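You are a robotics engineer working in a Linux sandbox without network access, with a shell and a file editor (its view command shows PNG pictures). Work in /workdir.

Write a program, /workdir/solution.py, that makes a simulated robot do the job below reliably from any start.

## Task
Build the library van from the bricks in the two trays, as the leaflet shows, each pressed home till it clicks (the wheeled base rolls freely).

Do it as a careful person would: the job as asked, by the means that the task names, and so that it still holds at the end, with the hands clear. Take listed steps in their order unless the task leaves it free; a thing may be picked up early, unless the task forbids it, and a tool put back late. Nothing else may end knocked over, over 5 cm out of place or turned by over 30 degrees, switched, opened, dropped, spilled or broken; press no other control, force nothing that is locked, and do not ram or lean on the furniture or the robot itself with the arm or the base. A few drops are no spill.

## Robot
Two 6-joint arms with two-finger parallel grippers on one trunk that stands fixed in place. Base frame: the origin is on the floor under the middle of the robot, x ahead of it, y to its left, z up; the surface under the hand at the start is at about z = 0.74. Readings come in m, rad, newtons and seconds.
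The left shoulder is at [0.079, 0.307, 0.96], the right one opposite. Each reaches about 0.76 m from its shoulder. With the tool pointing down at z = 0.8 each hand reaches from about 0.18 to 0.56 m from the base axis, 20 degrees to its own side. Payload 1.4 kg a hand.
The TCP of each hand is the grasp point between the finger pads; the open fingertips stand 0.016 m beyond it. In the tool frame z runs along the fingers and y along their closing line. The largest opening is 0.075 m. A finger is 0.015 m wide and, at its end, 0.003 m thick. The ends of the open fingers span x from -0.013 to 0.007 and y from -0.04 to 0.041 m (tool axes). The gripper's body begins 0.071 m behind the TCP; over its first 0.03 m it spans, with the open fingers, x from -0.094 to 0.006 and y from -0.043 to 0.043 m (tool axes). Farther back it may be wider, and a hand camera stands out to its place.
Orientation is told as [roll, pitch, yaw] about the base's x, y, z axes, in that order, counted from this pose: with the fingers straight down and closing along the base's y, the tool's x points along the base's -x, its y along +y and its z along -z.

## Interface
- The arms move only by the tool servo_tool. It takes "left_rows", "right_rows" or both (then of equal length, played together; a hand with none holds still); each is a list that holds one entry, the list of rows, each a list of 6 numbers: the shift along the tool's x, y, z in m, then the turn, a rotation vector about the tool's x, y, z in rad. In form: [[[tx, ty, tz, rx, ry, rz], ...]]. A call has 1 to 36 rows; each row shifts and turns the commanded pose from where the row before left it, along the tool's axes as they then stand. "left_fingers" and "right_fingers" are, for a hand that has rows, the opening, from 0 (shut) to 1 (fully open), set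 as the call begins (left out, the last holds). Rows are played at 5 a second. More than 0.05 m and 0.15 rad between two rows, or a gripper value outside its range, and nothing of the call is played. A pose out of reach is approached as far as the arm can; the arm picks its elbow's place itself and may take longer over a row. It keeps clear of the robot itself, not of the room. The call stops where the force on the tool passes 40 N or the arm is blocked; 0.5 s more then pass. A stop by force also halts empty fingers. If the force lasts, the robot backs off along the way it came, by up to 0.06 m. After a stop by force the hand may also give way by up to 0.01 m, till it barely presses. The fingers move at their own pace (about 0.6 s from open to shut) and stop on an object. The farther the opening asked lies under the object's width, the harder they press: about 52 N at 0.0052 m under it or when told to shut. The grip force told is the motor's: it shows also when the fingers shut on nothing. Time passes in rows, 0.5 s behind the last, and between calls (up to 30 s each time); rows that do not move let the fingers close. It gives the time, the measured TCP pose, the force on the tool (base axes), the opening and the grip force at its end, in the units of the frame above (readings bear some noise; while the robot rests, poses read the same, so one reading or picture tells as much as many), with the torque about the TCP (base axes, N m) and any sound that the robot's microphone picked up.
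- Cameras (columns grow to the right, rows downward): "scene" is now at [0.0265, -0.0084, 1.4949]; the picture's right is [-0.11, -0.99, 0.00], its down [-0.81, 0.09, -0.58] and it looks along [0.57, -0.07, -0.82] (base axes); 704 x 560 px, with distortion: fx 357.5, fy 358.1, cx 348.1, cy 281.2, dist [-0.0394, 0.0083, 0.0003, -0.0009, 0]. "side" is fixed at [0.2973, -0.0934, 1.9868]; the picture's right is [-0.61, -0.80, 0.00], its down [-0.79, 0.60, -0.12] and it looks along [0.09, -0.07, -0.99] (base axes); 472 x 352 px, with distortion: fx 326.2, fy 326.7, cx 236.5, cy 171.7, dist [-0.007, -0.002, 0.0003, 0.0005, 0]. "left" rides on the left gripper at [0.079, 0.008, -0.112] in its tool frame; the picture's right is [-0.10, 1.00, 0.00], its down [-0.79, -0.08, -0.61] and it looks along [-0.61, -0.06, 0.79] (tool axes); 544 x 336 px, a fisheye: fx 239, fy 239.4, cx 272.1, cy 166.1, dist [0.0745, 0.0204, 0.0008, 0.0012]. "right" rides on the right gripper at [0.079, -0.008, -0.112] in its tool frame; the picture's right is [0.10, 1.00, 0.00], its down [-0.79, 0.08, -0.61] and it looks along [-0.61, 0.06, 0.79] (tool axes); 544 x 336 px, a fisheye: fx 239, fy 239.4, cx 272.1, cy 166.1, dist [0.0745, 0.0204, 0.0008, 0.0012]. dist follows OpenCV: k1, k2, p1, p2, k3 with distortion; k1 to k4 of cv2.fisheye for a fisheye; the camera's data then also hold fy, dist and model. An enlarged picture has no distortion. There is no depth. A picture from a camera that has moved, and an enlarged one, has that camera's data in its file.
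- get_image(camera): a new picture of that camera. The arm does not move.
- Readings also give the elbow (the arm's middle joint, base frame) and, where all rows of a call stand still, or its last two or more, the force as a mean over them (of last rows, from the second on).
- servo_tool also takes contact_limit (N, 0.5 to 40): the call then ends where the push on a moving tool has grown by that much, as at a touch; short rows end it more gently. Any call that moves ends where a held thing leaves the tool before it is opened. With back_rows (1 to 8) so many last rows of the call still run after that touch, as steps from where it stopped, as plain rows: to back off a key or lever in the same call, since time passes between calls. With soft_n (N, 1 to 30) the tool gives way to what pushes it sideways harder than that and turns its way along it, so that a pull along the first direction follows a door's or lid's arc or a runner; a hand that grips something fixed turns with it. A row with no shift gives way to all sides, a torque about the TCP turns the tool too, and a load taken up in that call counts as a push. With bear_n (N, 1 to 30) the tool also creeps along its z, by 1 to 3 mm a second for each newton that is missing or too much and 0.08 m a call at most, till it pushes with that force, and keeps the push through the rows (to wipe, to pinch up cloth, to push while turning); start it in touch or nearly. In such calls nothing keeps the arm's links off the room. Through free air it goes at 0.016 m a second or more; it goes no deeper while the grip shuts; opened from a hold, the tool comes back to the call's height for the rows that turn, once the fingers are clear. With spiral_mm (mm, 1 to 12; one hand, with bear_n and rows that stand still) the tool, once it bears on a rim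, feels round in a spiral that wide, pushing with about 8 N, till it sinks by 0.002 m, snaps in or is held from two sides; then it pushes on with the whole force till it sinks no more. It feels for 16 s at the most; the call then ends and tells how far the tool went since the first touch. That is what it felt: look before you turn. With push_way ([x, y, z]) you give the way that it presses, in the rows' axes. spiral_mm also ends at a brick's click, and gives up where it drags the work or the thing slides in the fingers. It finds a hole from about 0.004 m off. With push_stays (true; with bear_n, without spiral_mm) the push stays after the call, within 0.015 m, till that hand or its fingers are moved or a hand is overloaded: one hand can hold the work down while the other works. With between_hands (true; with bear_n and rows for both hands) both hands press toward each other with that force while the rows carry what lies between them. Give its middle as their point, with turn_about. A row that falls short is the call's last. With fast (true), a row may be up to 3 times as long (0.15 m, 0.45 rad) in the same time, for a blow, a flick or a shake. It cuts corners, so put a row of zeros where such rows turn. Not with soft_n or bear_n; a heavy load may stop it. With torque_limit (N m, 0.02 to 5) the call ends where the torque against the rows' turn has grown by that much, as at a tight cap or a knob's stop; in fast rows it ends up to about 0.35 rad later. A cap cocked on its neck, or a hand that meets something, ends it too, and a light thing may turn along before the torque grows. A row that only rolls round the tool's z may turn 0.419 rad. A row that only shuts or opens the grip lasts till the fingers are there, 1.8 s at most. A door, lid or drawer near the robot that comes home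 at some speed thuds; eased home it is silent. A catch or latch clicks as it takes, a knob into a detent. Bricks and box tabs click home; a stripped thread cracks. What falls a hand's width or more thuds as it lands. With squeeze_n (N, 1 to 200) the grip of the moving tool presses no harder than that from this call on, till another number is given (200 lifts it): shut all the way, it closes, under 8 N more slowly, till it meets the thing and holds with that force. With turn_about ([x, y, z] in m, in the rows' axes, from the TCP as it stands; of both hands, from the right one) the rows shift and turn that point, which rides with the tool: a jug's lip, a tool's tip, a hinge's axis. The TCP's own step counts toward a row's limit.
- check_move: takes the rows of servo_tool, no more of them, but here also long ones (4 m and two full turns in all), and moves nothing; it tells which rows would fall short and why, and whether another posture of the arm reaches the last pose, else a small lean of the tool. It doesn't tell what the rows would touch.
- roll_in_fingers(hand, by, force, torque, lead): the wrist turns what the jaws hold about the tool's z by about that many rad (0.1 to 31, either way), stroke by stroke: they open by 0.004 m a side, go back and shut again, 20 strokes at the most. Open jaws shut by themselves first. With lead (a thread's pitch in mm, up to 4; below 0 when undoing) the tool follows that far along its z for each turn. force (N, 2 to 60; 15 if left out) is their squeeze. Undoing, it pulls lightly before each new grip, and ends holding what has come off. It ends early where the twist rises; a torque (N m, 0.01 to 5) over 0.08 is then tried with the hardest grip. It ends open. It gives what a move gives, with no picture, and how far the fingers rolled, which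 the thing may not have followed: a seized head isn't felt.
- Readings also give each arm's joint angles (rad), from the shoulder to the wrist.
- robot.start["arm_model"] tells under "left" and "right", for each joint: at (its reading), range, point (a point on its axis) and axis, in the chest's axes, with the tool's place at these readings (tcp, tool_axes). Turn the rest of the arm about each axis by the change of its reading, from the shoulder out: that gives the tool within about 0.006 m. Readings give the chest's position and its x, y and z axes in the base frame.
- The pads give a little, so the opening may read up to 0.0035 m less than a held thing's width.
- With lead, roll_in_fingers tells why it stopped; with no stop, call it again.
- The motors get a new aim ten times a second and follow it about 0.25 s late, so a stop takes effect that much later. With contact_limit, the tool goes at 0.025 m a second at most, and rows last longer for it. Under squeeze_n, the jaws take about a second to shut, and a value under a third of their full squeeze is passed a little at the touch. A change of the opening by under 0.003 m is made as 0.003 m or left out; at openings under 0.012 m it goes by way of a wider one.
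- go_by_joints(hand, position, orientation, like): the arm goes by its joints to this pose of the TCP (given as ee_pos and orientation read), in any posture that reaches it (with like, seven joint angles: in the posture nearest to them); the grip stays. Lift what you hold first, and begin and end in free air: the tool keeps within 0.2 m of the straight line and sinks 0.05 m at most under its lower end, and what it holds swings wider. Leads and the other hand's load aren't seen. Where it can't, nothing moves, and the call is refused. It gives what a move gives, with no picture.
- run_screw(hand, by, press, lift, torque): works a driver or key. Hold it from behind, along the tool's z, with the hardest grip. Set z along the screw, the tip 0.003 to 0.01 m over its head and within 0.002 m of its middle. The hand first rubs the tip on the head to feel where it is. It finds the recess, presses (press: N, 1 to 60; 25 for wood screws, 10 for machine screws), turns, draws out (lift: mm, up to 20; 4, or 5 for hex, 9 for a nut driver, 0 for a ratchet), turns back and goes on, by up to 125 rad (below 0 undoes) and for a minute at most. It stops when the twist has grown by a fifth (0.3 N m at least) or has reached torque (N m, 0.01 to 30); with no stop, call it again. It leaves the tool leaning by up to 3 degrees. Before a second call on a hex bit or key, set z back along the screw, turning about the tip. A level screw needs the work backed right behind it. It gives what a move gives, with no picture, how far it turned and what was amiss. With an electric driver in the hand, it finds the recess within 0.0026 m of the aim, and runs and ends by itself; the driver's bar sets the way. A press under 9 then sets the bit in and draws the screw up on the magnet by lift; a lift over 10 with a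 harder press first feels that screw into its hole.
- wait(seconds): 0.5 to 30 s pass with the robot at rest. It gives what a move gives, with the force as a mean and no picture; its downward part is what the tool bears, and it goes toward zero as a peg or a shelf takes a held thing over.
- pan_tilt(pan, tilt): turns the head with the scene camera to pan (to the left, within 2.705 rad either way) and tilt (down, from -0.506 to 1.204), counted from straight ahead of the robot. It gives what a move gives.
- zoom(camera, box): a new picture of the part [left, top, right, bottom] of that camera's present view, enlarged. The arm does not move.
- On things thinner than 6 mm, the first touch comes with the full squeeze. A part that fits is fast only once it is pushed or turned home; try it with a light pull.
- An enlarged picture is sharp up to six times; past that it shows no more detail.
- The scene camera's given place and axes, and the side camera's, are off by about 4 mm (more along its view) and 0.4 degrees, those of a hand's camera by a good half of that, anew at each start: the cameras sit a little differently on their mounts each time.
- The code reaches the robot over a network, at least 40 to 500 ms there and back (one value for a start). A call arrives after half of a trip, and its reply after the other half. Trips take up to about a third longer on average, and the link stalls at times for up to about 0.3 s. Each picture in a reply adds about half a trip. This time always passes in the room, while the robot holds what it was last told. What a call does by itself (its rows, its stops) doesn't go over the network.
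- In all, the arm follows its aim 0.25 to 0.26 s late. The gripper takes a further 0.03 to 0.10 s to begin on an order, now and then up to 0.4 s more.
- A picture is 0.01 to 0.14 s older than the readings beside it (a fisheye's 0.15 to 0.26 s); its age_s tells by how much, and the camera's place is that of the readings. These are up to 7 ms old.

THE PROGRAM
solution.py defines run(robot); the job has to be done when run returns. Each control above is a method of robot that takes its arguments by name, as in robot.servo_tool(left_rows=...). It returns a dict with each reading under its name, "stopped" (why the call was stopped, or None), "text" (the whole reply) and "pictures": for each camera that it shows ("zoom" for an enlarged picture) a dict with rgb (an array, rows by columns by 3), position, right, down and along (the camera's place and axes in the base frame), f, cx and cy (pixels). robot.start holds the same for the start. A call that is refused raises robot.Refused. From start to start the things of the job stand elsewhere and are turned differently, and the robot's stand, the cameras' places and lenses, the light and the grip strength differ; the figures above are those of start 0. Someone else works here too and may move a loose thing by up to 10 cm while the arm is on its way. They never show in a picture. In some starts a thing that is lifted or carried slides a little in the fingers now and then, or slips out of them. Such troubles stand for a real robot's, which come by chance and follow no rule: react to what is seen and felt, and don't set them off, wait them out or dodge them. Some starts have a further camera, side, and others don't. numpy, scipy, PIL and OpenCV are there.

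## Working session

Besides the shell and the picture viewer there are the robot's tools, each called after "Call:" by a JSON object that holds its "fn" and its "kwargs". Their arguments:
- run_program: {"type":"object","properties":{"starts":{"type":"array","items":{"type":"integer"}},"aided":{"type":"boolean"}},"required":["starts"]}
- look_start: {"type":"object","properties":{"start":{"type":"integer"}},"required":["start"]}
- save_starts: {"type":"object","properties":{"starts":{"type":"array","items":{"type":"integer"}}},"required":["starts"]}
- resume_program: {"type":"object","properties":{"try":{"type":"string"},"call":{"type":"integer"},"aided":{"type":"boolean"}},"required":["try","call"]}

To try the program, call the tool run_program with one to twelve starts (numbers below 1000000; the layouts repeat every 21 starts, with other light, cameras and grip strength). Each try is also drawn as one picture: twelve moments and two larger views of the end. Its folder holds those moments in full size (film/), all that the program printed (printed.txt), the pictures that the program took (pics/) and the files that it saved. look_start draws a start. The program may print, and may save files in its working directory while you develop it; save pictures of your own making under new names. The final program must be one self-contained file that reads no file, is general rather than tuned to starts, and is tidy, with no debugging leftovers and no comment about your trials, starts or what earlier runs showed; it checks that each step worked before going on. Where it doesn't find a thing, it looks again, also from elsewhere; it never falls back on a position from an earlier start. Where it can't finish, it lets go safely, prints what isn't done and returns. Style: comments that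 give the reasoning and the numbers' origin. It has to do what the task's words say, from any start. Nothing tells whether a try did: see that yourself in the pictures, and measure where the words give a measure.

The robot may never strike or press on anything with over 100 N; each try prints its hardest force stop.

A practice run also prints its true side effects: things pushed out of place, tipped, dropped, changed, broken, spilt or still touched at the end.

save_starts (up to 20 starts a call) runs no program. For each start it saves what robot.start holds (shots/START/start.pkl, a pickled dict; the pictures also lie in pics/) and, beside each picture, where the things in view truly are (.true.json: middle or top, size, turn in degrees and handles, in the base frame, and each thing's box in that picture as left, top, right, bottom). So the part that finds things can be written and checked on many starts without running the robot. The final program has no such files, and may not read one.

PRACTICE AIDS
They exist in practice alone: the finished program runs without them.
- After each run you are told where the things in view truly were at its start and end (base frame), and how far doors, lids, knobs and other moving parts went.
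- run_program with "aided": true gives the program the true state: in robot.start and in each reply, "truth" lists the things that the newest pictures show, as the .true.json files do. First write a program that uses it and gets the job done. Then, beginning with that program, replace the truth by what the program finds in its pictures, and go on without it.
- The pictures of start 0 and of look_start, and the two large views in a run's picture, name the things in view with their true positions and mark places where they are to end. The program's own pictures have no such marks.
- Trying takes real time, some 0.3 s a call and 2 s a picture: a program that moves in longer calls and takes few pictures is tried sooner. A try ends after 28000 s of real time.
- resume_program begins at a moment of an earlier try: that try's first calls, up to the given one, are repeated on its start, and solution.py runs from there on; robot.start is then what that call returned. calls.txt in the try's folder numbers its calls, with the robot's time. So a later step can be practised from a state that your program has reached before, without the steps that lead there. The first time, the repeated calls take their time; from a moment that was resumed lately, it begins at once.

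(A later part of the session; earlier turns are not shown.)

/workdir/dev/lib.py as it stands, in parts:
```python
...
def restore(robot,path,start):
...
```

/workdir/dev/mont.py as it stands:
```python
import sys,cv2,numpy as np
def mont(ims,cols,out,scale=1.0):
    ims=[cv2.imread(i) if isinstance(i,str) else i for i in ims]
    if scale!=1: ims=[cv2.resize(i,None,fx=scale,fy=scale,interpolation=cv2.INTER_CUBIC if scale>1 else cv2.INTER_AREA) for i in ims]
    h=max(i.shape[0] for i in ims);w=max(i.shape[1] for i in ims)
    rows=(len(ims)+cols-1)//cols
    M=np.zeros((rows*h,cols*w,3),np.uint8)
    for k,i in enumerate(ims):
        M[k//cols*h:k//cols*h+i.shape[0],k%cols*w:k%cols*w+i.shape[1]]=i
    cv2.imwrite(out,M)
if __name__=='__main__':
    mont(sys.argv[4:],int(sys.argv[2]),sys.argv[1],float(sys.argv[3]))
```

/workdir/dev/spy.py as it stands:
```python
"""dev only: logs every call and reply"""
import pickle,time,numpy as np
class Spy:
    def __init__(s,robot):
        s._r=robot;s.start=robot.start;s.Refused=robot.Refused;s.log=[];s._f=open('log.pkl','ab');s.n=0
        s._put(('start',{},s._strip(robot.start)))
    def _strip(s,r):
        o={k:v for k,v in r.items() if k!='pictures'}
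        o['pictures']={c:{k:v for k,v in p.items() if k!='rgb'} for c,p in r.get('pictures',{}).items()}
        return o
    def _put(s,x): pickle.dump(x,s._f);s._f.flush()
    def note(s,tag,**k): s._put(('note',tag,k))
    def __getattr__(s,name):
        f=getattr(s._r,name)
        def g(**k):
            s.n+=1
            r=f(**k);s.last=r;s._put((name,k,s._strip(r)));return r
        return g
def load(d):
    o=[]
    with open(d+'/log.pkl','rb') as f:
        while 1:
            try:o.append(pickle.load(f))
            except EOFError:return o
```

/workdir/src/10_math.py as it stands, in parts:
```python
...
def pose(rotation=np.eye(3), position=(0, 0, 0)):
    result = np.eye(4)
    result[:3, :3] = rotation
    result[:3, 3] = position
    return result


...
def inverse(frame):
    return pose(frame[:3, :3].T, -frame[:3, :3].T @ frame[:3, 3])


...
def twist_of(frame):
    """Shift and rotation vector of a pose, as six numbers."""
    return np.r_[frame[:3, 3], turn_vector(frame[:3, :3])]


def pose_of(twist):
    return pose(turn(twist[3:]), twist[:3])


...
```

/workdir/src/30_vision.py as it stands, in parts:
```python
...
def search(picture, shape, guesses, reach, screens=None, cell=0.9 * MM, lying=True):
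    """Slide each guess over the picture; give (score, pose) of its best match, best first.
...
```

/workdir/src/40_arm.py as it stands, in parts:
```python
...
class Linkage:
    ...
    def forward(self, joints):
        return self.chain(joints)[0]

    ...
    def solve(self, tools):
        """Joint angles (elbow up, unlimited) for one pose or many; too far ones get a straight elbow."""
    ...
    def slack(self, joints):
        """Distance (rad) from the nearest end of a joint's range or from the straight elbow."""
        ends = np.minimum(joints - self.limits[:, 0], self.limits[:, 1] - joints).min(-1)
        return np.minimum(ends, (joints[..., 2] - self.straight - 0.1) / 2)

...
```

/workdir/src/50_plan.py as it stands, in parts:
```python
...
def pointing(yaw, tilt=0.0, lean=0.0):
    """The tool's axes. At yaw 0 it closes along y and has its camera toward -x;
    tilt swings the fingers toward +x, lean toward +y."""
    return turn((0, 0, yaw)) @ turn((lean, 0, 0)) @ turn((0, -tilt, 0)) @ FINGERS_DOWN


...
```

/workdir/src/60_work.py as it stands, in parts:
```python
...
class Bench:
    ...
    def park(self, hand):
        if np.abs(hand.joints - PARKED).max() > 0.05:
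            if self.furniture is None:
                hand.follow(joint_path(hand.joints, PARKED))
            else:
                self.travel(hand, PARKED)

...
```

```bash
cd /workdir; cat > dev/pr.py <<'E'
import sys,re
for d in sys.argv[1:]:
    print('==',d);row=''
    for l in open(d+'/notes.txt'):
        w=l.split();n=w[0];t=w[1]
        if t=='MOUNT':
            if row: print(row)
            row='%s %s:'%(n,l.split('slot=')[1].strip().replace('brick ','').replace(' at ',''));pressed=False
        elif t=='press': row+=' %.0fN'%float(l.split()[-1].strip(']'));pressed=True
        elif t=='measure' and row and pressed:
            v=re.search(r'seen=\[([^]]*)\]',l)[1].split();row+='(%s %s %s)'%tuple(v[:3]);pressed=False
        elif t=='HEARD': row+=' *'+l.split('what=')[1].strip().replace('click','C').replace('pop','POP').replace(', ','')
        elif t=='MISSED': row+=' MISS'
        elif t=='SEATED': row+=' |'+n
        elif t=='FINISH': row+=' F'+('' if l.split('slot=')[1].split(' at')[0].replace('brick ','') in row.split(':')[0] else '['+l.split('slot=')[1].split(' at')[0]+']')
        elif t=='LATCHED': row+=' ='+l.split('left=')[1].strip()
        elif t in('TROUBLE','STOPPED'): row+='\n   !! '+l.strip()[:130]
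        if t not in('press','HEARD','measure'): pressed=False
    print(row)
E
python dev/pr.py runs/025_start3 runs/025_start7
```

```text
== runs/025_start3
60 teal 2x4(-2, 1): *C 27N(0.2 -0.2 0.1) |83 =0
102 teal 2x4(-2, -1): 28N(-0.1 0.1 0.1) |119 F *C 29N =0
163 teal 2x4(1, 0): 26N(0.1 -0.1 0.4) |203 F *C 29N =0
243 teal slope 2x4(3, 0): *C 27N(0.2 0.2 -0.1) |280 =0
311 red 1x2(-2.5, 0): 8N(-0.2 0.0 0.1) |338 F *C 11N =0
381 yellow 1x2(-1.5, 0): 9N(0.0 -0.3 0.1) |405 F *C 11N =0
449 blue 1x2(-0.5, 0): *C 9N(-0.0 -0.2 -0.2) |475 =0
486 green 1x2(-2.5, 0): 10N(0.4 -0.1 3.3) MISS *C 8N(-0.1 1.1 -1.0) |535 =0
599 purple 1x2(-1.5, 0): 10N(-0.1 -0.3 -0.1) |624 F *C 10N =0
663 orange 1x2(-0.5, 0): 10N(0.0 -0.2 -0.1) |685 F *C 11N =0
708 white window 1x2(1, 1.5): *C 10N(0.3 0.2 -0.4) |725 =0 *POP
736 white window 1x2(1, -1.5): 9N(-0.1 -0.4 0.1) |758 F *C 10N 21N 32N F 11N 23N 32N F 11N 23N 32N F *C 11N =0
821 white window 1x4(-3.5, 0): 15N(0.1 0.4 0.1) |864 F *C 18N =0
905 white window 1x4(2.5, 0):
   !! 915 TROUBLE what=the white window 1x4 or the van is not where it was
943 white window 1x4(2.5, 0): *C 15N(-0.1 -0.3 -0.4) |967 =0
   !! 989 TROUBLE what=the right hand does not get to the teal plate 2x4
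   !! 1025 TROUBLE what=the right hand does not get to the teal plate 2x4
   !! 1026 TROUBLE what=the right arm does not reach that far
   !! 1027 TROUBLE what=the right arm does not reach that far
== runs/025_start7
79 teal 2x4(-2, 1): *C 24N(-0.4 -0.1 -0.4) |98 =0
111 teal 2x4(-2, -1): 26N(0.0 -0.1 0.4) |137 F *C 26N =0
180 teal 2x4(1, 0): 25N(0.1 -0.1 0.4) |199 F *C 26N =0
242 teal slope 2x4(3, 0): *C 24N(0.3 0.0 0.1) |285 =0
315 red 1x2(-2.5, 0): 9N(-0.1 0.1 0.2) |344 F *C 11N =0
   !! 360 TROUBLE what=the left arm does not reach that far
   !! 361 TROUBLE what=the left arm does not reach that far
   !! 362 TROUBLE what=the left arm does not reach that far
   !! 363 TROUBLE what=the left arm does not reach that far
```

```bash
cd /workdir && awk '($1>=905 && $1<=918) || $1>=968' runs/025_start3/notes.txt | grep -v "travel" | cut -c1-165; echo; awk '$1>=352' runs/025_start7/notes.txt | cut -c1-165; awk '$1>=725 && $1<=736' runs/025_start3/notes.txt | grep -v "travel" | cut -c1-135
```

```text
905 hold score=0.405 miss=[0.0 -0.3 -0.3 -0.1 -0.2 0.2] opening=0.0628 hold=[1.7 -0.0 37.6 127.2 -127.2 -0.1]
905   will do room=3.74 upright=0.319
905 MOUNT slot=white window 1x4 at (2.5, 0)
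908 hold score=0.446 miss=[0.0 -0.2 0.1 -0.4 0.1 -0.0] opening=0.0628 hold=[2.0 -0.0 37.9 -127.3 -126.8 0.0]
909 locate hand=right part=black base score=0.427 miss=[1.0 -2.7 -0.6 -0.2 -0.1 -0.7]
911 measure seen=[-6.0 -4.8 51.4 -0.9 1.4 -0.9] scores=[0.426 0.424] van=[0.8 -0.7 0.3 -0.2 -0.2 -0.0] force=[1.9 0.9 0.9]
913 measure seen=[-6.7 -4.6 7.9 -0.5 1.9 -1.1] scores=[0.492 0.36] van=[-0.3 0.9 -0.0 0.3 0.0 0.1] force=[-0.6 -0.5 -0.6]
913   land at at=[-4.8 -4.2 3.8 -0.4 1.2 -1.1] promise=2.98e-22
915 measure seen=[-2.9 0.7 9.2 1.1 0.8 0.1] scores=[0.131 0.368] van=[-0.2 -0.6 0.1 -0.2 -0.1 -0.2] force=[0.1 -0.9 0.2]
915 TROUBLE what=the white window 1x4 or the van is not where it was
915 ck real=1426 cpu=92 mounted=13
916 PUT hand=right part=white window 1x4 at=[412.0 -285.0 746.0 0.0 0.0 15.0]
970 locate hand=right part=black base score=0.403 miss=[-0.6 -1.4 0.4 -0.1 0.0 -0.2]
970 LATCHED left=0
970 ck real=1532 cpu=107 mounted=14
970 PICK hand=right part=teal plate 2x4 cost=2.53 reach=0.528
972 locate hand=right part=teal plate 2x4 score=0.498 miss=[3.4 4.7 -0.6 -0.2 0.1 0.5]
974 locate hand=right part=teal plate 2x4 score=0.473 miss=[1.6 0.9 0.2 -0.2 -0.2 0.3]
974   above miss=[1.9 2.4 -32.3 -0.3 -0.2 0.3] room=5.7
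976 locate hand=right part=teal plate 2x4 score=0.452 miss=[-0.2 3.5 -2.8 0.2 0.1 0.1]
976   above miss=[5.4 3.7 -25.1 -0.5 0.1 0.2] room=5.7
978 locate hand=right part=teal plate 2x4 score=0.439 miss=[0.7 -0.8 2.3 -0.0 -0.3 0.2]
978   above miss=[6.1 2.4 -24.0 -0.1 -0.4 0.4] room=5.7
980 locate hand=right part=teal plate 2x4 score=0.452 miss=[-1.3 -1.1 0.6 0.2 0.2 -0.2]
980   above miss=[2.5 -0.7 -24.7 0.3 -0.5 -0.1] room=5.7
982 locate hand=right part=teal plate 2x4 score=0.428 miss=[-0.7 2.0 -3.1 0.1 0.2 -0.0]
982   above miss=[4.3 4.3 -21.2 -0.8 -0.6 0.0] room=5.7
984 locate hand=right part=teal plate 2x4 score=0.426 miss=[-0.4 -1.1 0.6 -0.1 -0.1 -0.1]
984   above miss=[4.5 5.7 -18.4 -1.2 -1.1 0.1] room=5.7
985   at grip miss=[3.0 5.5 -16.1 -1.2 -1.1 -0.1] force=[1.9 2.8 0.7]
986   at grip miss=[3.1 5.0 -16.2 -1.1 -1.0 -0.1] force=[1.3 1.7 1.3]
987   at grip miss=[1.4 15.1 -16.6 -3.4 -1.6 0.0] force=[-2.5 -8.4 0.8]
988   at grip miss=[1.3 15.3 -16.6 -3.5 -1.7 0.0] force=[-2 -8.2 0.4]
989 TROUBLE what=the right hand does not get to the teal plate 2x4
989 ck real=1545 cpu=108 mounted=14
1002 SURVEY found=7 wanted=7
1002 PICK hand=right part=teal plate 2x4 cost=2.53 reach=0.527
1005 locate hand=right part=teal plate 2x4 score=0.487 miss=[1.2 0.6 1.3 -0.1 -0.0 -0.1]
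1007 locate hand=right part=teal plate 2x4 score=0.475 miss=[2.2 3.2 -0.6 0.1 0.0 0.6]
1007   above miss=[3.9 0.6 -30.3 0.4 0.5 0.4] room=5.7
1009 locate hand=right part=teal plate 2x4 score=0.469 miss=[-1.7 1.8 -4.4 0.1 0.6 0.2]
1009   above miss=[5.2 0.8 -27.4 -0.1 0.1 0.4] room=5.7
1011 locate hand=right part=teal plate 2x4 score=0.417 miss=[3.3 1.2 4.4 0.2 -1.0 -0.1]
1011   above miss=[8.8 11.5 -14.2 -2.7 1.1 0.0] room=5.7
1013 locate hand=right part=teal plate 2x4 score=0.402 miss=[1.9 0.2 -0.4 -0.3 -0.2 0.2]
1013   above miss=[5.3 3.8 -23.4 0.0 -1.5 0.6] room=5.7
1015 locate hand=right part=teal plate 2x4 score=0.434 miss=[-0.8 -0.1 2.1 0.0 0.5 0.3]
1015   above miss=[4.8 -1.0 -28.1 1.3 -1.2 0.6] room=5.7
1017 locate hand=right part=teal plate 2x4 score=0.468 miss=[-0.2 1.3 -1.3 -0.5 0.1 0.1]
1017   above miss=[6.8 -8.5 -55.7 3.1 -0.5 -0.9] room=5.7
1018   at grip miss=[6.4 -7.5 -54.6 2.9 -0.5 -0.9] force=[1.1 3.9 0.6]
1019   at grip miss=[0.4 3.4 -66.0 -0.5 0.0 -0.3] force=[-0.8 -2.4 -1.8]
1021   at grip miss=[-1.0 8.9 -112.9 -1.4 -0.2 -0.4] force=[-1.4 -4.4 -1.8]
1023   at grip miss=[1.2 3.6 -82.3 -0.2 0.4 -0.6] force=[-0.5 1.2 -2.3]
1025 TROUBLE what=the right hand does not get to the teal plate 2x4
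1025 ck real=1586 cpu=117 mounted=14
1026 TROUBLE what=the right arm does not reach that far
1026 ck real=1587 cpu=117 mounted=14
1027 TROUBLE what=the right arm does not reach that far

352 HEARD what=click
354   press n=9 force=[-3.8 -1.1 11.2]
357 LATCHED left=0
357 ck real=522 cpu=40 mounted=5
357 PICK hand=left part=yellow brick 1x2 cost=1.17 reach=0.572
357 travel hand=right route=1 room=26
358 travel hand=left route=1 room=26
360 locate hand=left part=yellow brick 1x2 score=0.515 miss=[10.5 -3.3 3.4 0.1 -0.4 -1.1]
360 TROUBLE what=the left arm does not reach that far
360 ck real=528 cpu=41 mounted=5
361 TROUBLE what=the left arm does not reach that far
361 ck real=529 cpu=41 mounted=5
362 TROUBLE what=the left arm does not reach that far
362 ck real=529 cpu=41 mounted=5
363 TROUBLE what=the left arm does not reach that far
363 travel hand=left route=1 room=26
725 measure seen=[0.4 0.2 -0.4 -0.3 -0.1 -0.9] scores=[0.52 0.439] van=[-0.1 -0.0 -0.0 -0.0 0.0 -0.1] force=[-0.4 0.6 1.9]
725 SEATED seen=[0.4 0.2 -0.4 -0.3 -0.1 -0.9] spot=[0.0862 -0.0557] view=[-1 -0.00653]
728 locate hand=right part=black base score=0.416 miss=[0.2 -0.2 -0.6 -0.1 0.1 -0.0]
728 LATCHED left=0
728 ck real=1100 cpu=72 mounted=11
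728 PICK hand=right part=white window 1x2 cost=1.07 reach=0.254
730 locate hand=right part=white window 1x2 score=0.498 miss=[-0.5 0.1 -0.3 0.2 -0.1 -1.6]
732 locate hand=right part=white window 1x2 score=0.485 miss=[0.8 0.7 -1.2 0.0 -0.1 0.2]
732   above miss=[0.6 0.3 -27.5 -0.1 -0.1 0.2] room=7
733   at grip miss=[0.7 0.9 -0.1 -0.4 -0.2 0.2] force=[-0.2 1.6 -0.8]
734 HEARD what=pop
734   shut miss=[0.7 0.9 -0.1 -0.4 -0.2 0.2] force=[0.8 0.8 -0.2] opening=0.0308
736 hold score=0.401 miss=[-0.2 -0.1 0.2 0.2 0.0 -0.0] opening=0.0308 hold=[0.5 -0.0 36.5 127.2 -127.2 -0.2]
736   will do room=2.67 upright=0.0534
736 MOUNT slot=white window 1x2 at (1, -1.5)
```

```bash
cd /workdir && cat > dev/t4.py <<'E'
import sys;sys.path.insert(0,'/workdir/dev')
from lib import *
from spy import load
class R: pass
job=restore(R(),'runs/025_start3/ck/0970.pkl',3)
L=load('runs/025_start3');h=job.hands[1]
print('straight',h.link.straight,h.link.limits.T,abs(h.link.upper),abs(h.link.fore),h.errors.round(3))
T=h.link.forward(h.aim)
for i in range(971,990):
    n,k,r=L[i]
    if n!='servo_tool':continue
    for row in k['right_rows'][0]: T=T@pose_of(np.array(row))
    q=np.array(r['right_joint angles'])[JOINTS]
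    print(i,'cmd',h.link.solve(T),'q',q,'d',((h.link.forward(q)-T)[:3,3]*1e3).round(1),'' if r['text'].startswith('time') else r['text'][:150])
p=[p for p in job.parts if str(p)=='teal plate 2x4']
print([x.middle for x in p])
E
python dev/t4.py; rm -f notes.txt
```

```text
straight 0.2400803820364108 [[-2.583 -1.536  0.035 -1.536  0.035 -2.059]
 [ 3.019  2.059  3.054  1.536  3.107  2.059]] 0.2640110224080471 0.2522517393389542 [-0.003  0.002  0.006 -0.022 -0.001  0.012  0.011  0.004 -0.005 -0.011 -0.004 -0.002 -0.006 -0.     0.    -0.    -0.008 -0.     0.     0.    -0.    -0.004 -0.001 -0.   ]
971 cmd [ 1.248  1.149  0.723  1.283  1.564 -1.884] q [ 1.246  1.161  0.7    1.299  1.564 -1.883] d [ 0.9 -0.   0. ] 
973 cmd [ 1.26   1.179  0.79   1.183  1.57  -1.877] q [ 1.258  1.176  0.764  1.216  1.571 -1.88 ] d [ 1.3 -0.5  8. ] 
975 cmd [ 1.265  1.182  0.798  1.157  1.573 -1.879] q [ 1.258  1.183  0.791  1.185  1.574 -1.883] d [ 1.9 -5.8  1.2] 
977 cmd [ 1.272  1.182  0.798  1.15   1.57  -1.875] q [ 1.253  1.183  0.785  1.183  1.564 -1.888] d [ 6.8 -7.   2.3] 
979 cmd [ 1.286  1.175  0.804  1.146  1.572 -1.87 ] q [ 1.257  1.185  0.775  1.189  1.559 -1.888] d [10.9 -7.9  1.4] 
981 cmd [ 1.29   1.173  0.812  1.15   1.578 -1.865] q [ 1.255  1.192  0.787  1.192  1.562 -1.888] d [ 12.4 -11.1  -4.4] 
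983 cmd [ 1.298  1.162  0.821  1.142  1.58  -1.856] q [ 1.25   1.196  0.787  1.194  1.557 -1.89 ] d [ 17.  -15.4  -9.7] 
985 cmd [ 1.298  1.192  0.836  1.095  1.576 -1.858] q [ 1.253  1.196  0.796  1.185  1.557 -1.89 ] d [ 15.7 -16.6   6.7] 
986 cmd [ 1.313  1.184  0.852  1.062  1.589 -1.844] q [ 1.253  1.196  0.796  1.183  1.557 -1.89 ] d [ 19.9 -22.2   5.6] 
987 cmd [ 1.313  1.184  0.852  1.062  1.589 -1.844] q [ 1.251  1.197  0.792  1.229  1.559 -1.89 ] d [ 18.  -32.3   6.2] 
988 cmd [ 1.313  1.184  0.852  1.062  1.589 -1.844] q [ 1.251  1.197  0.792  1.23   1.559 -1.89 ] d [ 18.  -32.5   6.2] 
989 cmd [ 1.313  1.184  0.852  1.062  1.589 -1.844] q [ 1.251  1.197  0.792  1.23   1.559 -1.89 ] d [ 18.  -32.5   6.2] 
[array([0.265, 0.186, 0.745]), array([0.542, 0.486, 0.745])]
```

```bash
cd /workdir && python dev/mont.py dev/m1.png 3 0.8 runs/025_start3/fits/09{13,15}.jpg runs/025_start3/fits/0$(ls runs/025_start3/fits | awk '$1>"0916"' | head -1 | cut -c2-4).jpg; cat > solution.py <<'E'
import os;os.environ["OMP_NUM_THREADS"]=os.environ["OPENBLAS_NUM_THREADS"]="1"
import sys; sys.path.insert(0,'/workdir/dev')
from lib import *
import pickle
def run(robot):
    job=Job(robot)
    for h in job.hands: job.park(h)
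    out=[];rng=np.random.default_rng(0)
    for h in job.hands[::-1]:
        s=1 if h.name=='right' else -1
        n=0
        while n<(260 if s>0 else 120):
            if rng.random()<.7: x,y=rng.uniform(.22,.45),s*rng.uniform(-.05,.3)
            else: x,y=rng.uniform(.2,.36),s*rng.uniform(-.65,0)
            T=pose(pointing(rng.uniform(0,2*np.pi),rng.choice([0,0,0,25,40,-15])*DEG),(x,y,rng.choice([.76,.76,.82,.9])))
            q=h.link.solve(T)
            if h.link.slack(q)<0.04: continue
            n+=1
            path=np.linspace(h.aim,q,13);P=[h.link.forward(p) for p in path]
            rows=[[float(v) for v in twist_of(inverse(a)@b)] for a,b in zip(P,P[1:])]
            r=robot.check_move(**{h.name+'_rows':[rows]})
            out.append((h.name,T,q,r['text']))
    pickle.dump(out,open('probe.pkl','wb'))
E
```

```text
(no output)
```

Call:
{"fn": "run_program", "kwargs": {"starts": [3]}}

```text
start 3: the program ran to its end; ended at 32 s after 382 calls; force stops 0; side effects: none; picture: runs/026_start3/film.png
truly, at the start (base frame, m): black wheeled base middle [0.51, 0.001, 0.758], turned -91.0 degrees; teal two-by-four brick middle [0.285, -0.397, 0.752], turned -103.0 degrees; teal two-by-four brick middle [0.576, -0.271, 0.758], turned 135.0 degrees; teal two-by-four brick middle [0.382, -0.026, 0.752], turned 30.0 degrees; teal two-by-four sloped brick middle [0.495, -0.118, 0.752], turned 162.0 degrees; red one-by-two brick middle [0.573, 0.391, 0.758], turned -9.0 degrees; yellow one-by-two brick middle [0.51, 0.373, 0.758], turned -24.0 degrees; blue one-by-two brick middle [0.617, 0.083, 0.752], turned 75.0 degrees; green one-by-two brick middle [0.387, 0.041, 0.752], turned 15.0 degrees; purple one-by-two brick middle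 [0.575, -0.423, 0.758], turned -24.0 degrees; orange one-by-two brick middle [0.341, 0.36, 0.758], turned -35.0 degrees; white one-by-two window frame middle [0.313, -0.005, 0.761], turned 120.0 degrees; white one-by-two window frame middle [0.28, -0.173, 0.761], turned -123.0 degrees; white one-by-four window frame middle [0.609, -0.068, 0.761], turned -17.0 degrees; white one-by-four window frame middle [0.468, -0.313, 0.767], turned -58.0 degrees; teal two-by-four building plate middle [0.544, 0.492, 0.745], turned -149.0 degrees
truly, at the end (base frame, m): black wheeled base middle [0.51, 0.001, 0.758], turned -91.0 degrees; teal two-by-four brick middle [0.285, -0.397, 0.752], turned -103.0 degrees; teal two-by-four brick middle [0.576, -0.271, 0.758], turned 135.0 degrees; teal two-by-four brick middle [0.382, -0.026, 0.752], turned 30.0 degrees; teal two-by-four sloped brick middle [0.495, -0.118, 0.752], turned 162.0 degrees; red one-by-two brick middle [0.573, 0.391, 0.758], turned -9.0 degrees; yellow one-by-two brick middle [0.51, 0.373, 0.758], turned -24.0 degrees; blue one-by-two brick middle [0.617, 0.083, 0.752], turned 75.0 degrees; green one-by-two brick middle [0.387, 0.041, 0.752], turned 15.0 degrees; purple one-by-two brick middle [0.575, -0.423, 0.758], turned -24.0 degrees; orange one-by-two brick middle [0.341, 0.36, 0.758], turned -35.0 degrees; white one-by-two window frame middle [0.313, -0.005, 0.761], turned 120.0 degrees; white one-by-two window frame middle [0.28, -0.173, 0.761], turned -123.0 degrees; white one-by-four window frame middle [0.609, -0.068, 0.761], turned -17.0 degrees; white one-by-four window frame middle [0.468, -0.313, 0.767], turned -58.0 degrees; teal two-by-four building plate middle [0.544, 0.492, 0.745], turned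 -149.0 degrees
```

View /workdir/dev/m1.png

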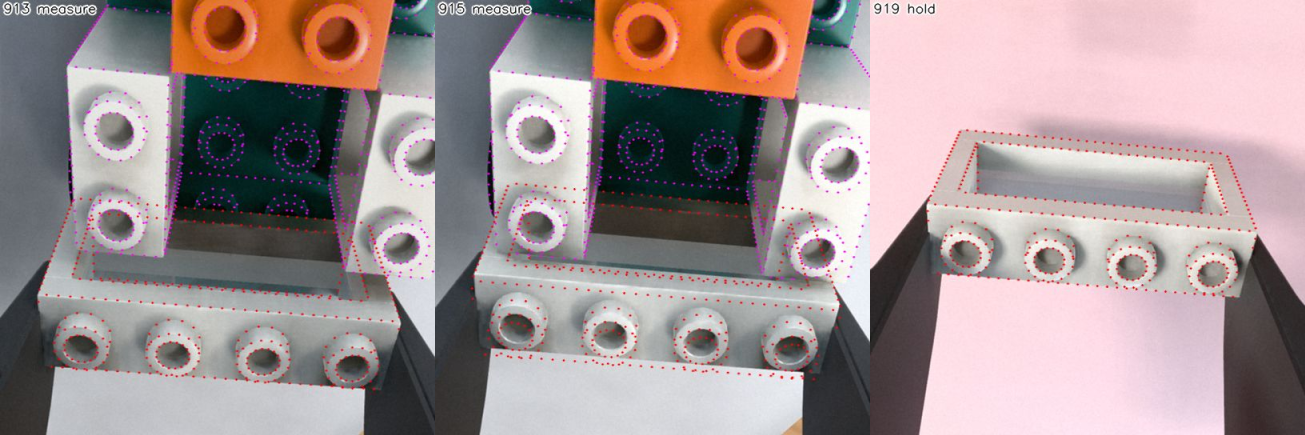

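```bash
cd /workdir && wc -l src/*.py && cat src/10_math.py src/20_shapes.py src/25_gripper.py
```

```text
   100 src/10_math.py
   258 src/20_shapes.py
    33 src/25_gripper.py
   191 src/30_vision.py
   341 src/35_survey.py
   203 src/40_arm.py
   149 src/45_hand.py
   108 src/50_plan.py
   199 src/60_work.py
   186 src/70_fetch.py
   300 src/80_mount.py
    78 src/90_run.py
  2146 total
import copy
import functools
import itertools
import math

import cv2
import numpy as np
from scipy.spatial import ConvexHull
from scipy.spatial.transform import Rotation

MM = 0.001
DEG = math.pi / 180


# ---------------------------------------------------------------------------
# Poses (4 x 4 matrices)
# ---------------------------------------------------------------------------

def turn(vector):
    """Rotation matrix of a rotation vector."""
    return cv2.Rodrigues(np.asarray(vector, float))[0]


def turns(axis, angles):
    """Rotation matrices about one unit axis, for any array of angles."""
    cross, angles = np.cross(np.eye(3), axis), np.asarray(angles)[..., None, None]
    return np.eye(3) + np.sin(angles) * cross + (1 - np.cos(angles)) * (cross @ cross)


def turn_vector(matrix):
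    return Rotation.from_matrix(matrix).as_rotvec()


def pose(rotation=np.eye(3), position=(0, 0, 0)):
    result = np.eye(4)
    result[:3, :3] = rotation
    result[:3, 3] = position
    return result


def shift(x=0.0, y=0.0, z=0.0):
    return pose(position=(x, y, z))


def spin(x=0.0, y=0.0, z=0.0):
    return pose(turn((x, y, z)))


def flat(x, y, z, yaw):
    """Pose of something that stands level."""
    return pose(turn((0, 0, yaw)), (x, y, z))


def turned(frame, yaw):
    """The pose turned about the upright through its origin."""
    return pose(turn((0, 0, yaw)) @ frame[:3, :3], frame[:3, 3])


def inverse(frame):
    return pose(frame[:3, :3].T, -frame[:3, :3].T @ frame[:3, 3])


def apply(frame, points):
    return np.asarray(points) @ frame[:3, :3].T + frame[:3, 3]


def twist_of(frame):
    """Shift and rotation vector of a pose, as six numbers."""
    return np.r_[frame[:3, 3], turn_vector(frame[:3, :3])]


def pose_of(twist):
    return pose(turn(twist[3:]), twist[:3])


def yaw_of(frame):
    return math.atan2(frame[1, 0], frame[0, 0])


def upright_axis(frame):
    return np.abs(frame[2, :3]).argmax()


def wrap(angle):
    return (angle + math.pi) % (2 * math.pi) - math.pi


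def unit(vector):
    return np.asarray(vector) / (np.linalg.norm(vector) + 1e-12)


def turn_onto(vector, goal):
    """The least rotation that takes one unit vector to the other."""
    return turn(unit(np.cross(vector, goal)) * math.acos(min(1.0, np.dot(vector, goal))))


def axes_pose(axes, position):
    """Pose from three rounded axes."""
    return pose(Rotation.from_matrix(np.array(axes, float).T).as_matrix(), position)


# ---------------------------------------------------------------------------
# Models of the parts. Their measures come from fitting them to close-ups.
# A part's frame lies in the middle of its underside, x along its longer side
# (on a sloped brick: down the slope).
# ---------------------------------------------------------------------------

PITCH = 16 * MM
BRICK_HEIGHT = 19.2 * MM
PLATE_HEIGHT = 6.4 * MM
SIDE_GAP = 0.2 * MM                 # each side stands this far inside the grid
STUD_RADIUS, STUD_BORE, STUD_HEIGHT = 4.65 * MM, 2.9 * MM, 4.35 * MM
TOE_HEIGHT = 6.6 * MM               # of a sloped brick's low end
WINDOW_POST, WINDOW_BAR = 4.8 * MM, 6 * MM
ROUND_RADIUS = 7.8 * MM
DECK_TOP, DECK_BOTTOM = 32.2 * MM, 22.6 * MM
KEEL = np.array([60, 29.5, 15.5]) * MM      # the block under the deck: half length, half width, underside
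AXLE, AXLE_HEIGHT = 48.8 * MM, 14.2 * MM
WHEEL_RADIUS, HUB_RADIUS, WHEEL_FACES = 14.15 * MM, 7.7 * MM, (33 * MM, 46.2 * MM)


def half_spaces(corners):
    """Rows (n, d) of the planes n.p + d <= 0 that bound the corners' hull."""
    planes = ConvexHull(corners).equations
    return planes[np.unique(planes.round(5) + 0.0, axis=0, return_index=True)[1]]


def box_corners(low, high):
    return np.array(list(itertools.product(*zip(low, high))), float)


def face_points(corners, spacing):
    """Points all over a four-cornered face."""
    a, b, c, d = corners
    across = int(max(np.linalg.norm(b - a), np.linalg.norm(c - d)) / spacing) + 2
    along = int(max(np.linalg.norm(d - a), np.linalg.norm(c - b)) / spacing) + 2
    return np.linspace(np.linspace(a, b, across), np.linspace(d, c, across), along).reshape(-1, 3)


def box_points(corners, spacing):
    faces = ((0, 1, 3, 2), (4, 5, 7, 6), (0, 1, 5, 4), (2, 3, 7, 6), (0, 2, 6, 4), (1, 3, 7, 5))
    return np.vstack([face_points(corners[list(face)], spacing) for face in faces])


class Solids:
    """Convex bodies, for hiding and collision tests."""

    def __init__(self, hulls=()):
        self.hulls = [np.asarray(hull) for hull in hulls]
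        planes = [half_spaces(hull) for hull in self.hulls]
        count = max([len(p) for p in planes], default=1)
        self.planes = np.array([np.resize(p, (count, 4)) for p in planes]).reshape(-1, count, 4)

    def moved(self, frame):
        other = Solids()
        other.hulls = [apply(frame, hull) for hull in self.hulls]
        other.planes = self.planes @ inverse(frame)
        return other

    def __add__(self, more):
        both = Solids()
        both.hulls = self.hulls + more.hulls
        count = max(self.planes.shape[1], more.planes.shape[1])
        both.planes = np.concatenate([p[:, np.arange(count) % p.shape[1]]
                                      for p in (self.planes, more.planes)])
        return both

    def distance(self, points):
        """A lower bound of each point's distance from the bodies; negative inside."""
        if not self.hulls:
            return np.full(len(points), np.inf)
        return (self.planes[..., :3] @ points.T + self.planes[..., 3:]).max(1).min(0)

    def hide(self, points, eye, grow=-0.15 * MM):
        """Which points cannot be seen from the eye."""
        hidden = np.zeros(len(points), bool)
        for planes in self.planes:
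            at_point = planes[:, :3] @ points.T + (planes[:, 3:] - grow)
            at_eye = (planes[:, :3] @ eye + planes[:, 3] - grow)[:, None]
            crossing = at_point / (at_point - at_eye + 1e-15)
            enter = np.where(at_point > 0, np.where(at_eye > 0, 2, crossing), 0).max(0)
            leave = np.where(at_eye > 0, crossing, 1).min(0)
            hidden |= enter < leave
        return hidden


def line(start, end):
    """Points along an edge, each followed by the edge's direction; corners are left out."""
    start, end = np.array(start, float), np.array(end, float)
    length = np.linalg.norm(end - start)
    count = max(1, int(length / (2 * MM)))
    along = (np.arange(count)[:, None] + 0.75) / (count + 0.5)
    return np.hstack([start + along * (end - start), np.tile((end - start) / length, (count, 1))])


def ring(centre, radius, axis=2, count=16):
    """The same for a circle about one of the three axes."""
    angle = (np.arange(count) + 0.5) * 2 * math.pi / count
    first, second = np.eye(3)[(axis + 1) % 3], np.eye(3)[(axis + 2) % 3]
    cos, sin = np.cos(angle)[:, None], np.sin(angle)[:, None]
    return np.hstack([centre + radius * (cos * first + sin * second), cos * second - sin * first])


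def prism(profile, low, high):
    """Corners and edges of an (x, z) outline drawn out along y."""
    ends = [[(x, y, z) for x, z in profile] for y in (low, high)]
    edges = [line(a, b) for a, b in zip(*ends)]
    edges += [line(end[i - 1], end[i]) for end in ends for i in range(len(end))]
    return np.array(ends[0] + ends[1]), np.vstack(edges)


def rectangle(half, bottom, top):
    return [(-half, bottom), (half, bottom), (half, top), (-half, top)]


class Shape:
    """Something rigid: its bodies, their edges, and its cylinders (two ends and a radius)."""

    def __init__(self, hulls, edges, studs=(), barrels=()):
        self.bare_edges = np.vstack(edges)
        self.studs = np.array(studs, float).reshape(-1, 3)
        self.barrels = list(barrels)
        self.bodies = Solids(hulls)
        up = np.array([0, 0, STUD_HEIGHT])
        stud = np.vstack([ring(up, STUD_RADIUS), ring(up, STUD_BORE), ring(0 * up, STUD_RADIUS, count=12)])
        self.edges = np.vstack([self.bare_edges] + [stud + np.r_[at, 0, 0, 0] for at in self.studs])
        knob = Solids([np.vstack([ring(z, STUD_RADIUS, count=8)[:, :3] for z in (0 * up, up)])])
        self.solids = sum((knob.moved(pose(position=at)) for at in self.studs), self.bodies)
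        self.corners = np.vstack(self.solids.hulls)
        self.low, self.high = self.corners.min(0), self.corners.max(0)
        self.middle = (self.low + self.high) / 2
        self.box = Solids([box_corners(self.low, self.high)])

    def joined(self, other, frame):
        """This with the other set on it at that pose, less the studs and edges that get covered."""
        added = other.bodies.moved(frame)
        studs = np.vstack([self.studs[added.distance(self.studs + (0, 0, 2 * MM)) > 0], apply(frame, other.studs)])
        edges = [self.bare_edges[added.distance(self.bare_edges[:, :3]) > 0.45 * MM],
                 np.hstack([apply(frame, other.bare_edges[:, :3]), other.bare_edges[:, 3:] @ frame[:3, :3].T])]
        barrels = [(apply(frame, start), apply(frame, end), radius) for start, end, radius in other.barrels]
        return Shape(self.bodies.hulls + added.hulls, edges, studs, self.barrels + barrels)

    def seen_from(self, eye):
        """The edge points, with the cylinders' outlines, that show from there."""
        edges = [self.edges]
        for start, end, radius in self.barrels:
            side = np.cross(end - start, eye - start)
            side *= radius / (np.linalg.norm(side) + 1e-12)
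            edges += [line(start + s, end + s) for s in (side, -side)]
        edges = np.vstack(edges)
        return edges[~self.solids.hide(edges[:, :3], eye)]


def stud_grid(columns, rows, height):
    return [((i - (columns - 1) / 2) * PITCH, (j - (rows - 1) / 2) * PITCH, height)
            for i in range(columns) for j in range(rows)]


def half_width(studs):
    return studs * PITCH / 2 - SIDE_GAP


def make_brick(columns, rows, height):
    hull, edges = prism(rectangle(half_width(columns), 0, height), -half_width(rows), half_width(rows))
    return Shape([hull], [edges], stud_grid(columns, rows, height))


def make_slope(rows):
    half, height = half_width(2), BRICK_HEIGHT
    profile = [(-half, 0), (half, 0), (half, TOE_HEIGHT), (0, height), (-half, height)]
    hull, edges = prism(profile, -half_width(rows), half_width(rows))
    return Shape([hull], [edges], stud_grid(2, rows, height)[:rows])


def make_window(columns):
    half, depth, height = half_width(columns), half_width(1), 2 * BRICK_HEIGHT
    inner, sill, lintel = half - WINDOW_POST, WINDOW_BAR, height - WINDOW_BAR
    bars = [box_corners((a, -depth, c), (b, depth, d)) for a, b, c, d in (
        (-half, half, 0, sill), (-half, half, lintel, height),
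        (-half, -inner, 0, height), (inner, half, 0, height))]
    edges = [prism(profile, -depth, depth)[1]
             for profile in (rectangle(half, 0, height), rectangle(inner, sill, lintel))]
    return Shape(bars, edges, stud_grid(columns, 1, height))


def make_round():
    ends = np.array([(0, 0, 0), (0, 0, BRICK_HEIGHT)])
    hull = np.vstack([ring(end, ROUND_RADIUS, count=12)[:, :3] for end in ends])
    return Shape([hull], [ring(end, ROUND_RADIUS, count=24) for end in ends], ends[1:], [(*ends, ROUND_RADIUS)])


def make_base():
    deck, deck_edges = prism(rectangle(half_width(8), DECK_BOTTOM, DECK_TOP), -half_width(4), half_width(4))
    keel, keel_edges = prism(rectangle(KEEL[0], KEEL[2], DECK_BOTTOM), -KEEL[1], KEEL[1])
    hulls, edges, barrels = [deck, keel], [deck_edges, keel_edges[keel_edges[:, 2] < DECK_BOTTOM - MM]], []
    for x, side in itertools.product((-AXLE, AXLE), (-1, 1)):
        ends = np.array([(x, side * y, AXLE_HEIGHT) for y in WHEEL_FACES])
        hulls.append(np.vstack([ring(end, WHEEL_RADIUS, 1, 14)[:, :3] for end in ends]))
        edges += [ring(end, WHEEL_RADIUS, 1, 32) for end in ends] + [ring(ends[1], HUB_RADIUS, 1, 20)]
        barrels.append((*ends, WHEEL_RADIUS))
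    return Shape(hulls, edges, stud_grid(8, 4, DECK_TOP), barrels)


SHAPES = {
    "base": make_base(),
    "brick 2x4": make_brick(4, 2, BRICK_HEIGHT),
    "brick 1x2": make_brick(2, 1, BRICK_HEIGHT),
    "plate 2x4": make_brick(4, 2, PLATE_HEIGHT),
    "plate 3x4": make_brick(4, 3, PLATE_HEIGHT),
    "slope 2x4": make_slope(4),
    "slope 2x2": make_slope(2),
    "window 1x2": make_window(2),
    "window 1x4": make_window(4),
    "round 1x1": make_round(),
}


def symmetries(kind):
    """The turns about its upright axis that leave a part as it is."""
    step = 15 if kind == "round 1x1" else 360 if kind.startswith("slope") else 180
    return [spin(z=angle * DEG) for angle in range(0, 360, step)]


# ---------------------------------------------------------------------------
# The leaflet
# ---------------------------------------------------------------------------

class Slot:
    """A part's place on the base: in studs from its middle toward the front (u)
    and the left (v), in plates over the deck, and its yaw in degrees."""

    def __init__(self, colour, kind, u, v, level, yaw):
        self.colour, self.kind, self.u, self.v = colour, kind, u, v
        self.frame = flat(u * PITCH, v * PITCH, DECK_TOP + level * PLATE_HEIGHT, yaw * DEG)

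    def __str__(self):
        return f"{self.colour} {self.kind} at ({self.u}, {self.v})"


# The steps as the leaflet on the table pictures them.
LEAFLET = [
    [Slot("teal", "brick 2x4", -2, v, 0, 0) for v in (-1, 1)],
    [Slot("teal", "brick 2x4", 1, 0, 0, 90), Slot("teal", "slope 2x4", 3, 0, 0, 0)],
    [Slot(colour, "brick 1x2", i - 2.5, 0, 3, 90) for i, colour in enumerate(("red", "yellow", "blue"))],
    [Slot(colour, "brick 1x2", i - 2.5, 0, 6, 90) for i, colour in enumerate(("green", "purple", "orange"))],
    [Slot("white", "window 1x2", 1, v, 3, 0) for v in (-1.5, 1.5)],
    [Slot("white", "window 1x4", u, 0, 3, 90) for u in (-3.5, 2.5)],
    [Slot("teal", "plate 2x4", -2, v, 9, 0) for v in (-1, 1)] + [Slot("white", "plate 3x4", 1.5, 0, 9, 90)],
    [Slot("yellow", "slope 2x2", -3, 0, 10, 0), Slot("yellow", "slope 2x2", -1, 0, 10, 180),
     Slot("orange", "round 1x1", 1.5, -0.5, 10, 0)],
]


def studs_under(slot):
    """The studs that hold a part, in its own frame."""
    studs = [apply(other.frame, SHAPES[other.kind].studs) for step in LEAFLET for other in step]
    studs = apply(inverse(slot.frame), np.vstack(studs + [SHAPES["base"].studs]))
    return studs[(np.abs(studs) < (*SHAPES[slot.kind].high[:2], MM)).all(1)]

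# ---------------------------------------------------------------------------
# The gripper, in the tool's axes
# ---------------------------------------------------------------------------

FULL_OPENING = 0.075
FINGERTIP = 16 * MM
# Sections of a finger in mm: distance behind its tip, thickness, and how far it
# reaches along -x. It ends at x = 6 on the camera's side. Measured with the
# other hand's camera.
FINGER = np.array([(0, 3, 7), (15, 5.5, 21), (28, 10, 33), (55, 26, 58), (87, 26, 88)]) * MM
FINGER_FRONT = 6 * MM
HOUSING = [box_corners((-0.094, -0.052, -0.10), (0.008, 0.052, -0.071)),
           box_corners((-0.078, -0.034, -0.20), (-0.01, 0.034, -0.10)),
           box_corners((-0.01, -0.014, -0.128), (0.07, 0.014, -0.112)),     # the camera's stalk
           box_corners((0.066, -0.026, -0.138), (0.104, 0.026, -0.102))]    # the camera


def finger_sections(opening, side):
    """Four corners for each section: inner front, outer front, outer back, inner back."""
    return np.array([[(x, side * (opening / 2 + y), FINGERTIP - behind)
                      for x, y in ((FINGER_FRONT, 0), (FINGER_FRONT, thick), (-back, thick), (-back, 0))]
                     for behind, thick, back in FINGER])


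def make_fingers(opening):
    hulls, edges = [], []
    for side in (-1, 1):
        sections = finger_sections(opening, side)
        hulls += [np.vstack(pair) for pair in zip(sections, sections[1:])]
        edges += [line(a[corner], b[corner]) for a, b in zip(sections[:2], sections[1:]) for corner in (1, 3)]
        edges += [line(sections[0, 0], sections[0, corner]) for corner in (1, 3)]
    return Shape(hulls, edges)
```

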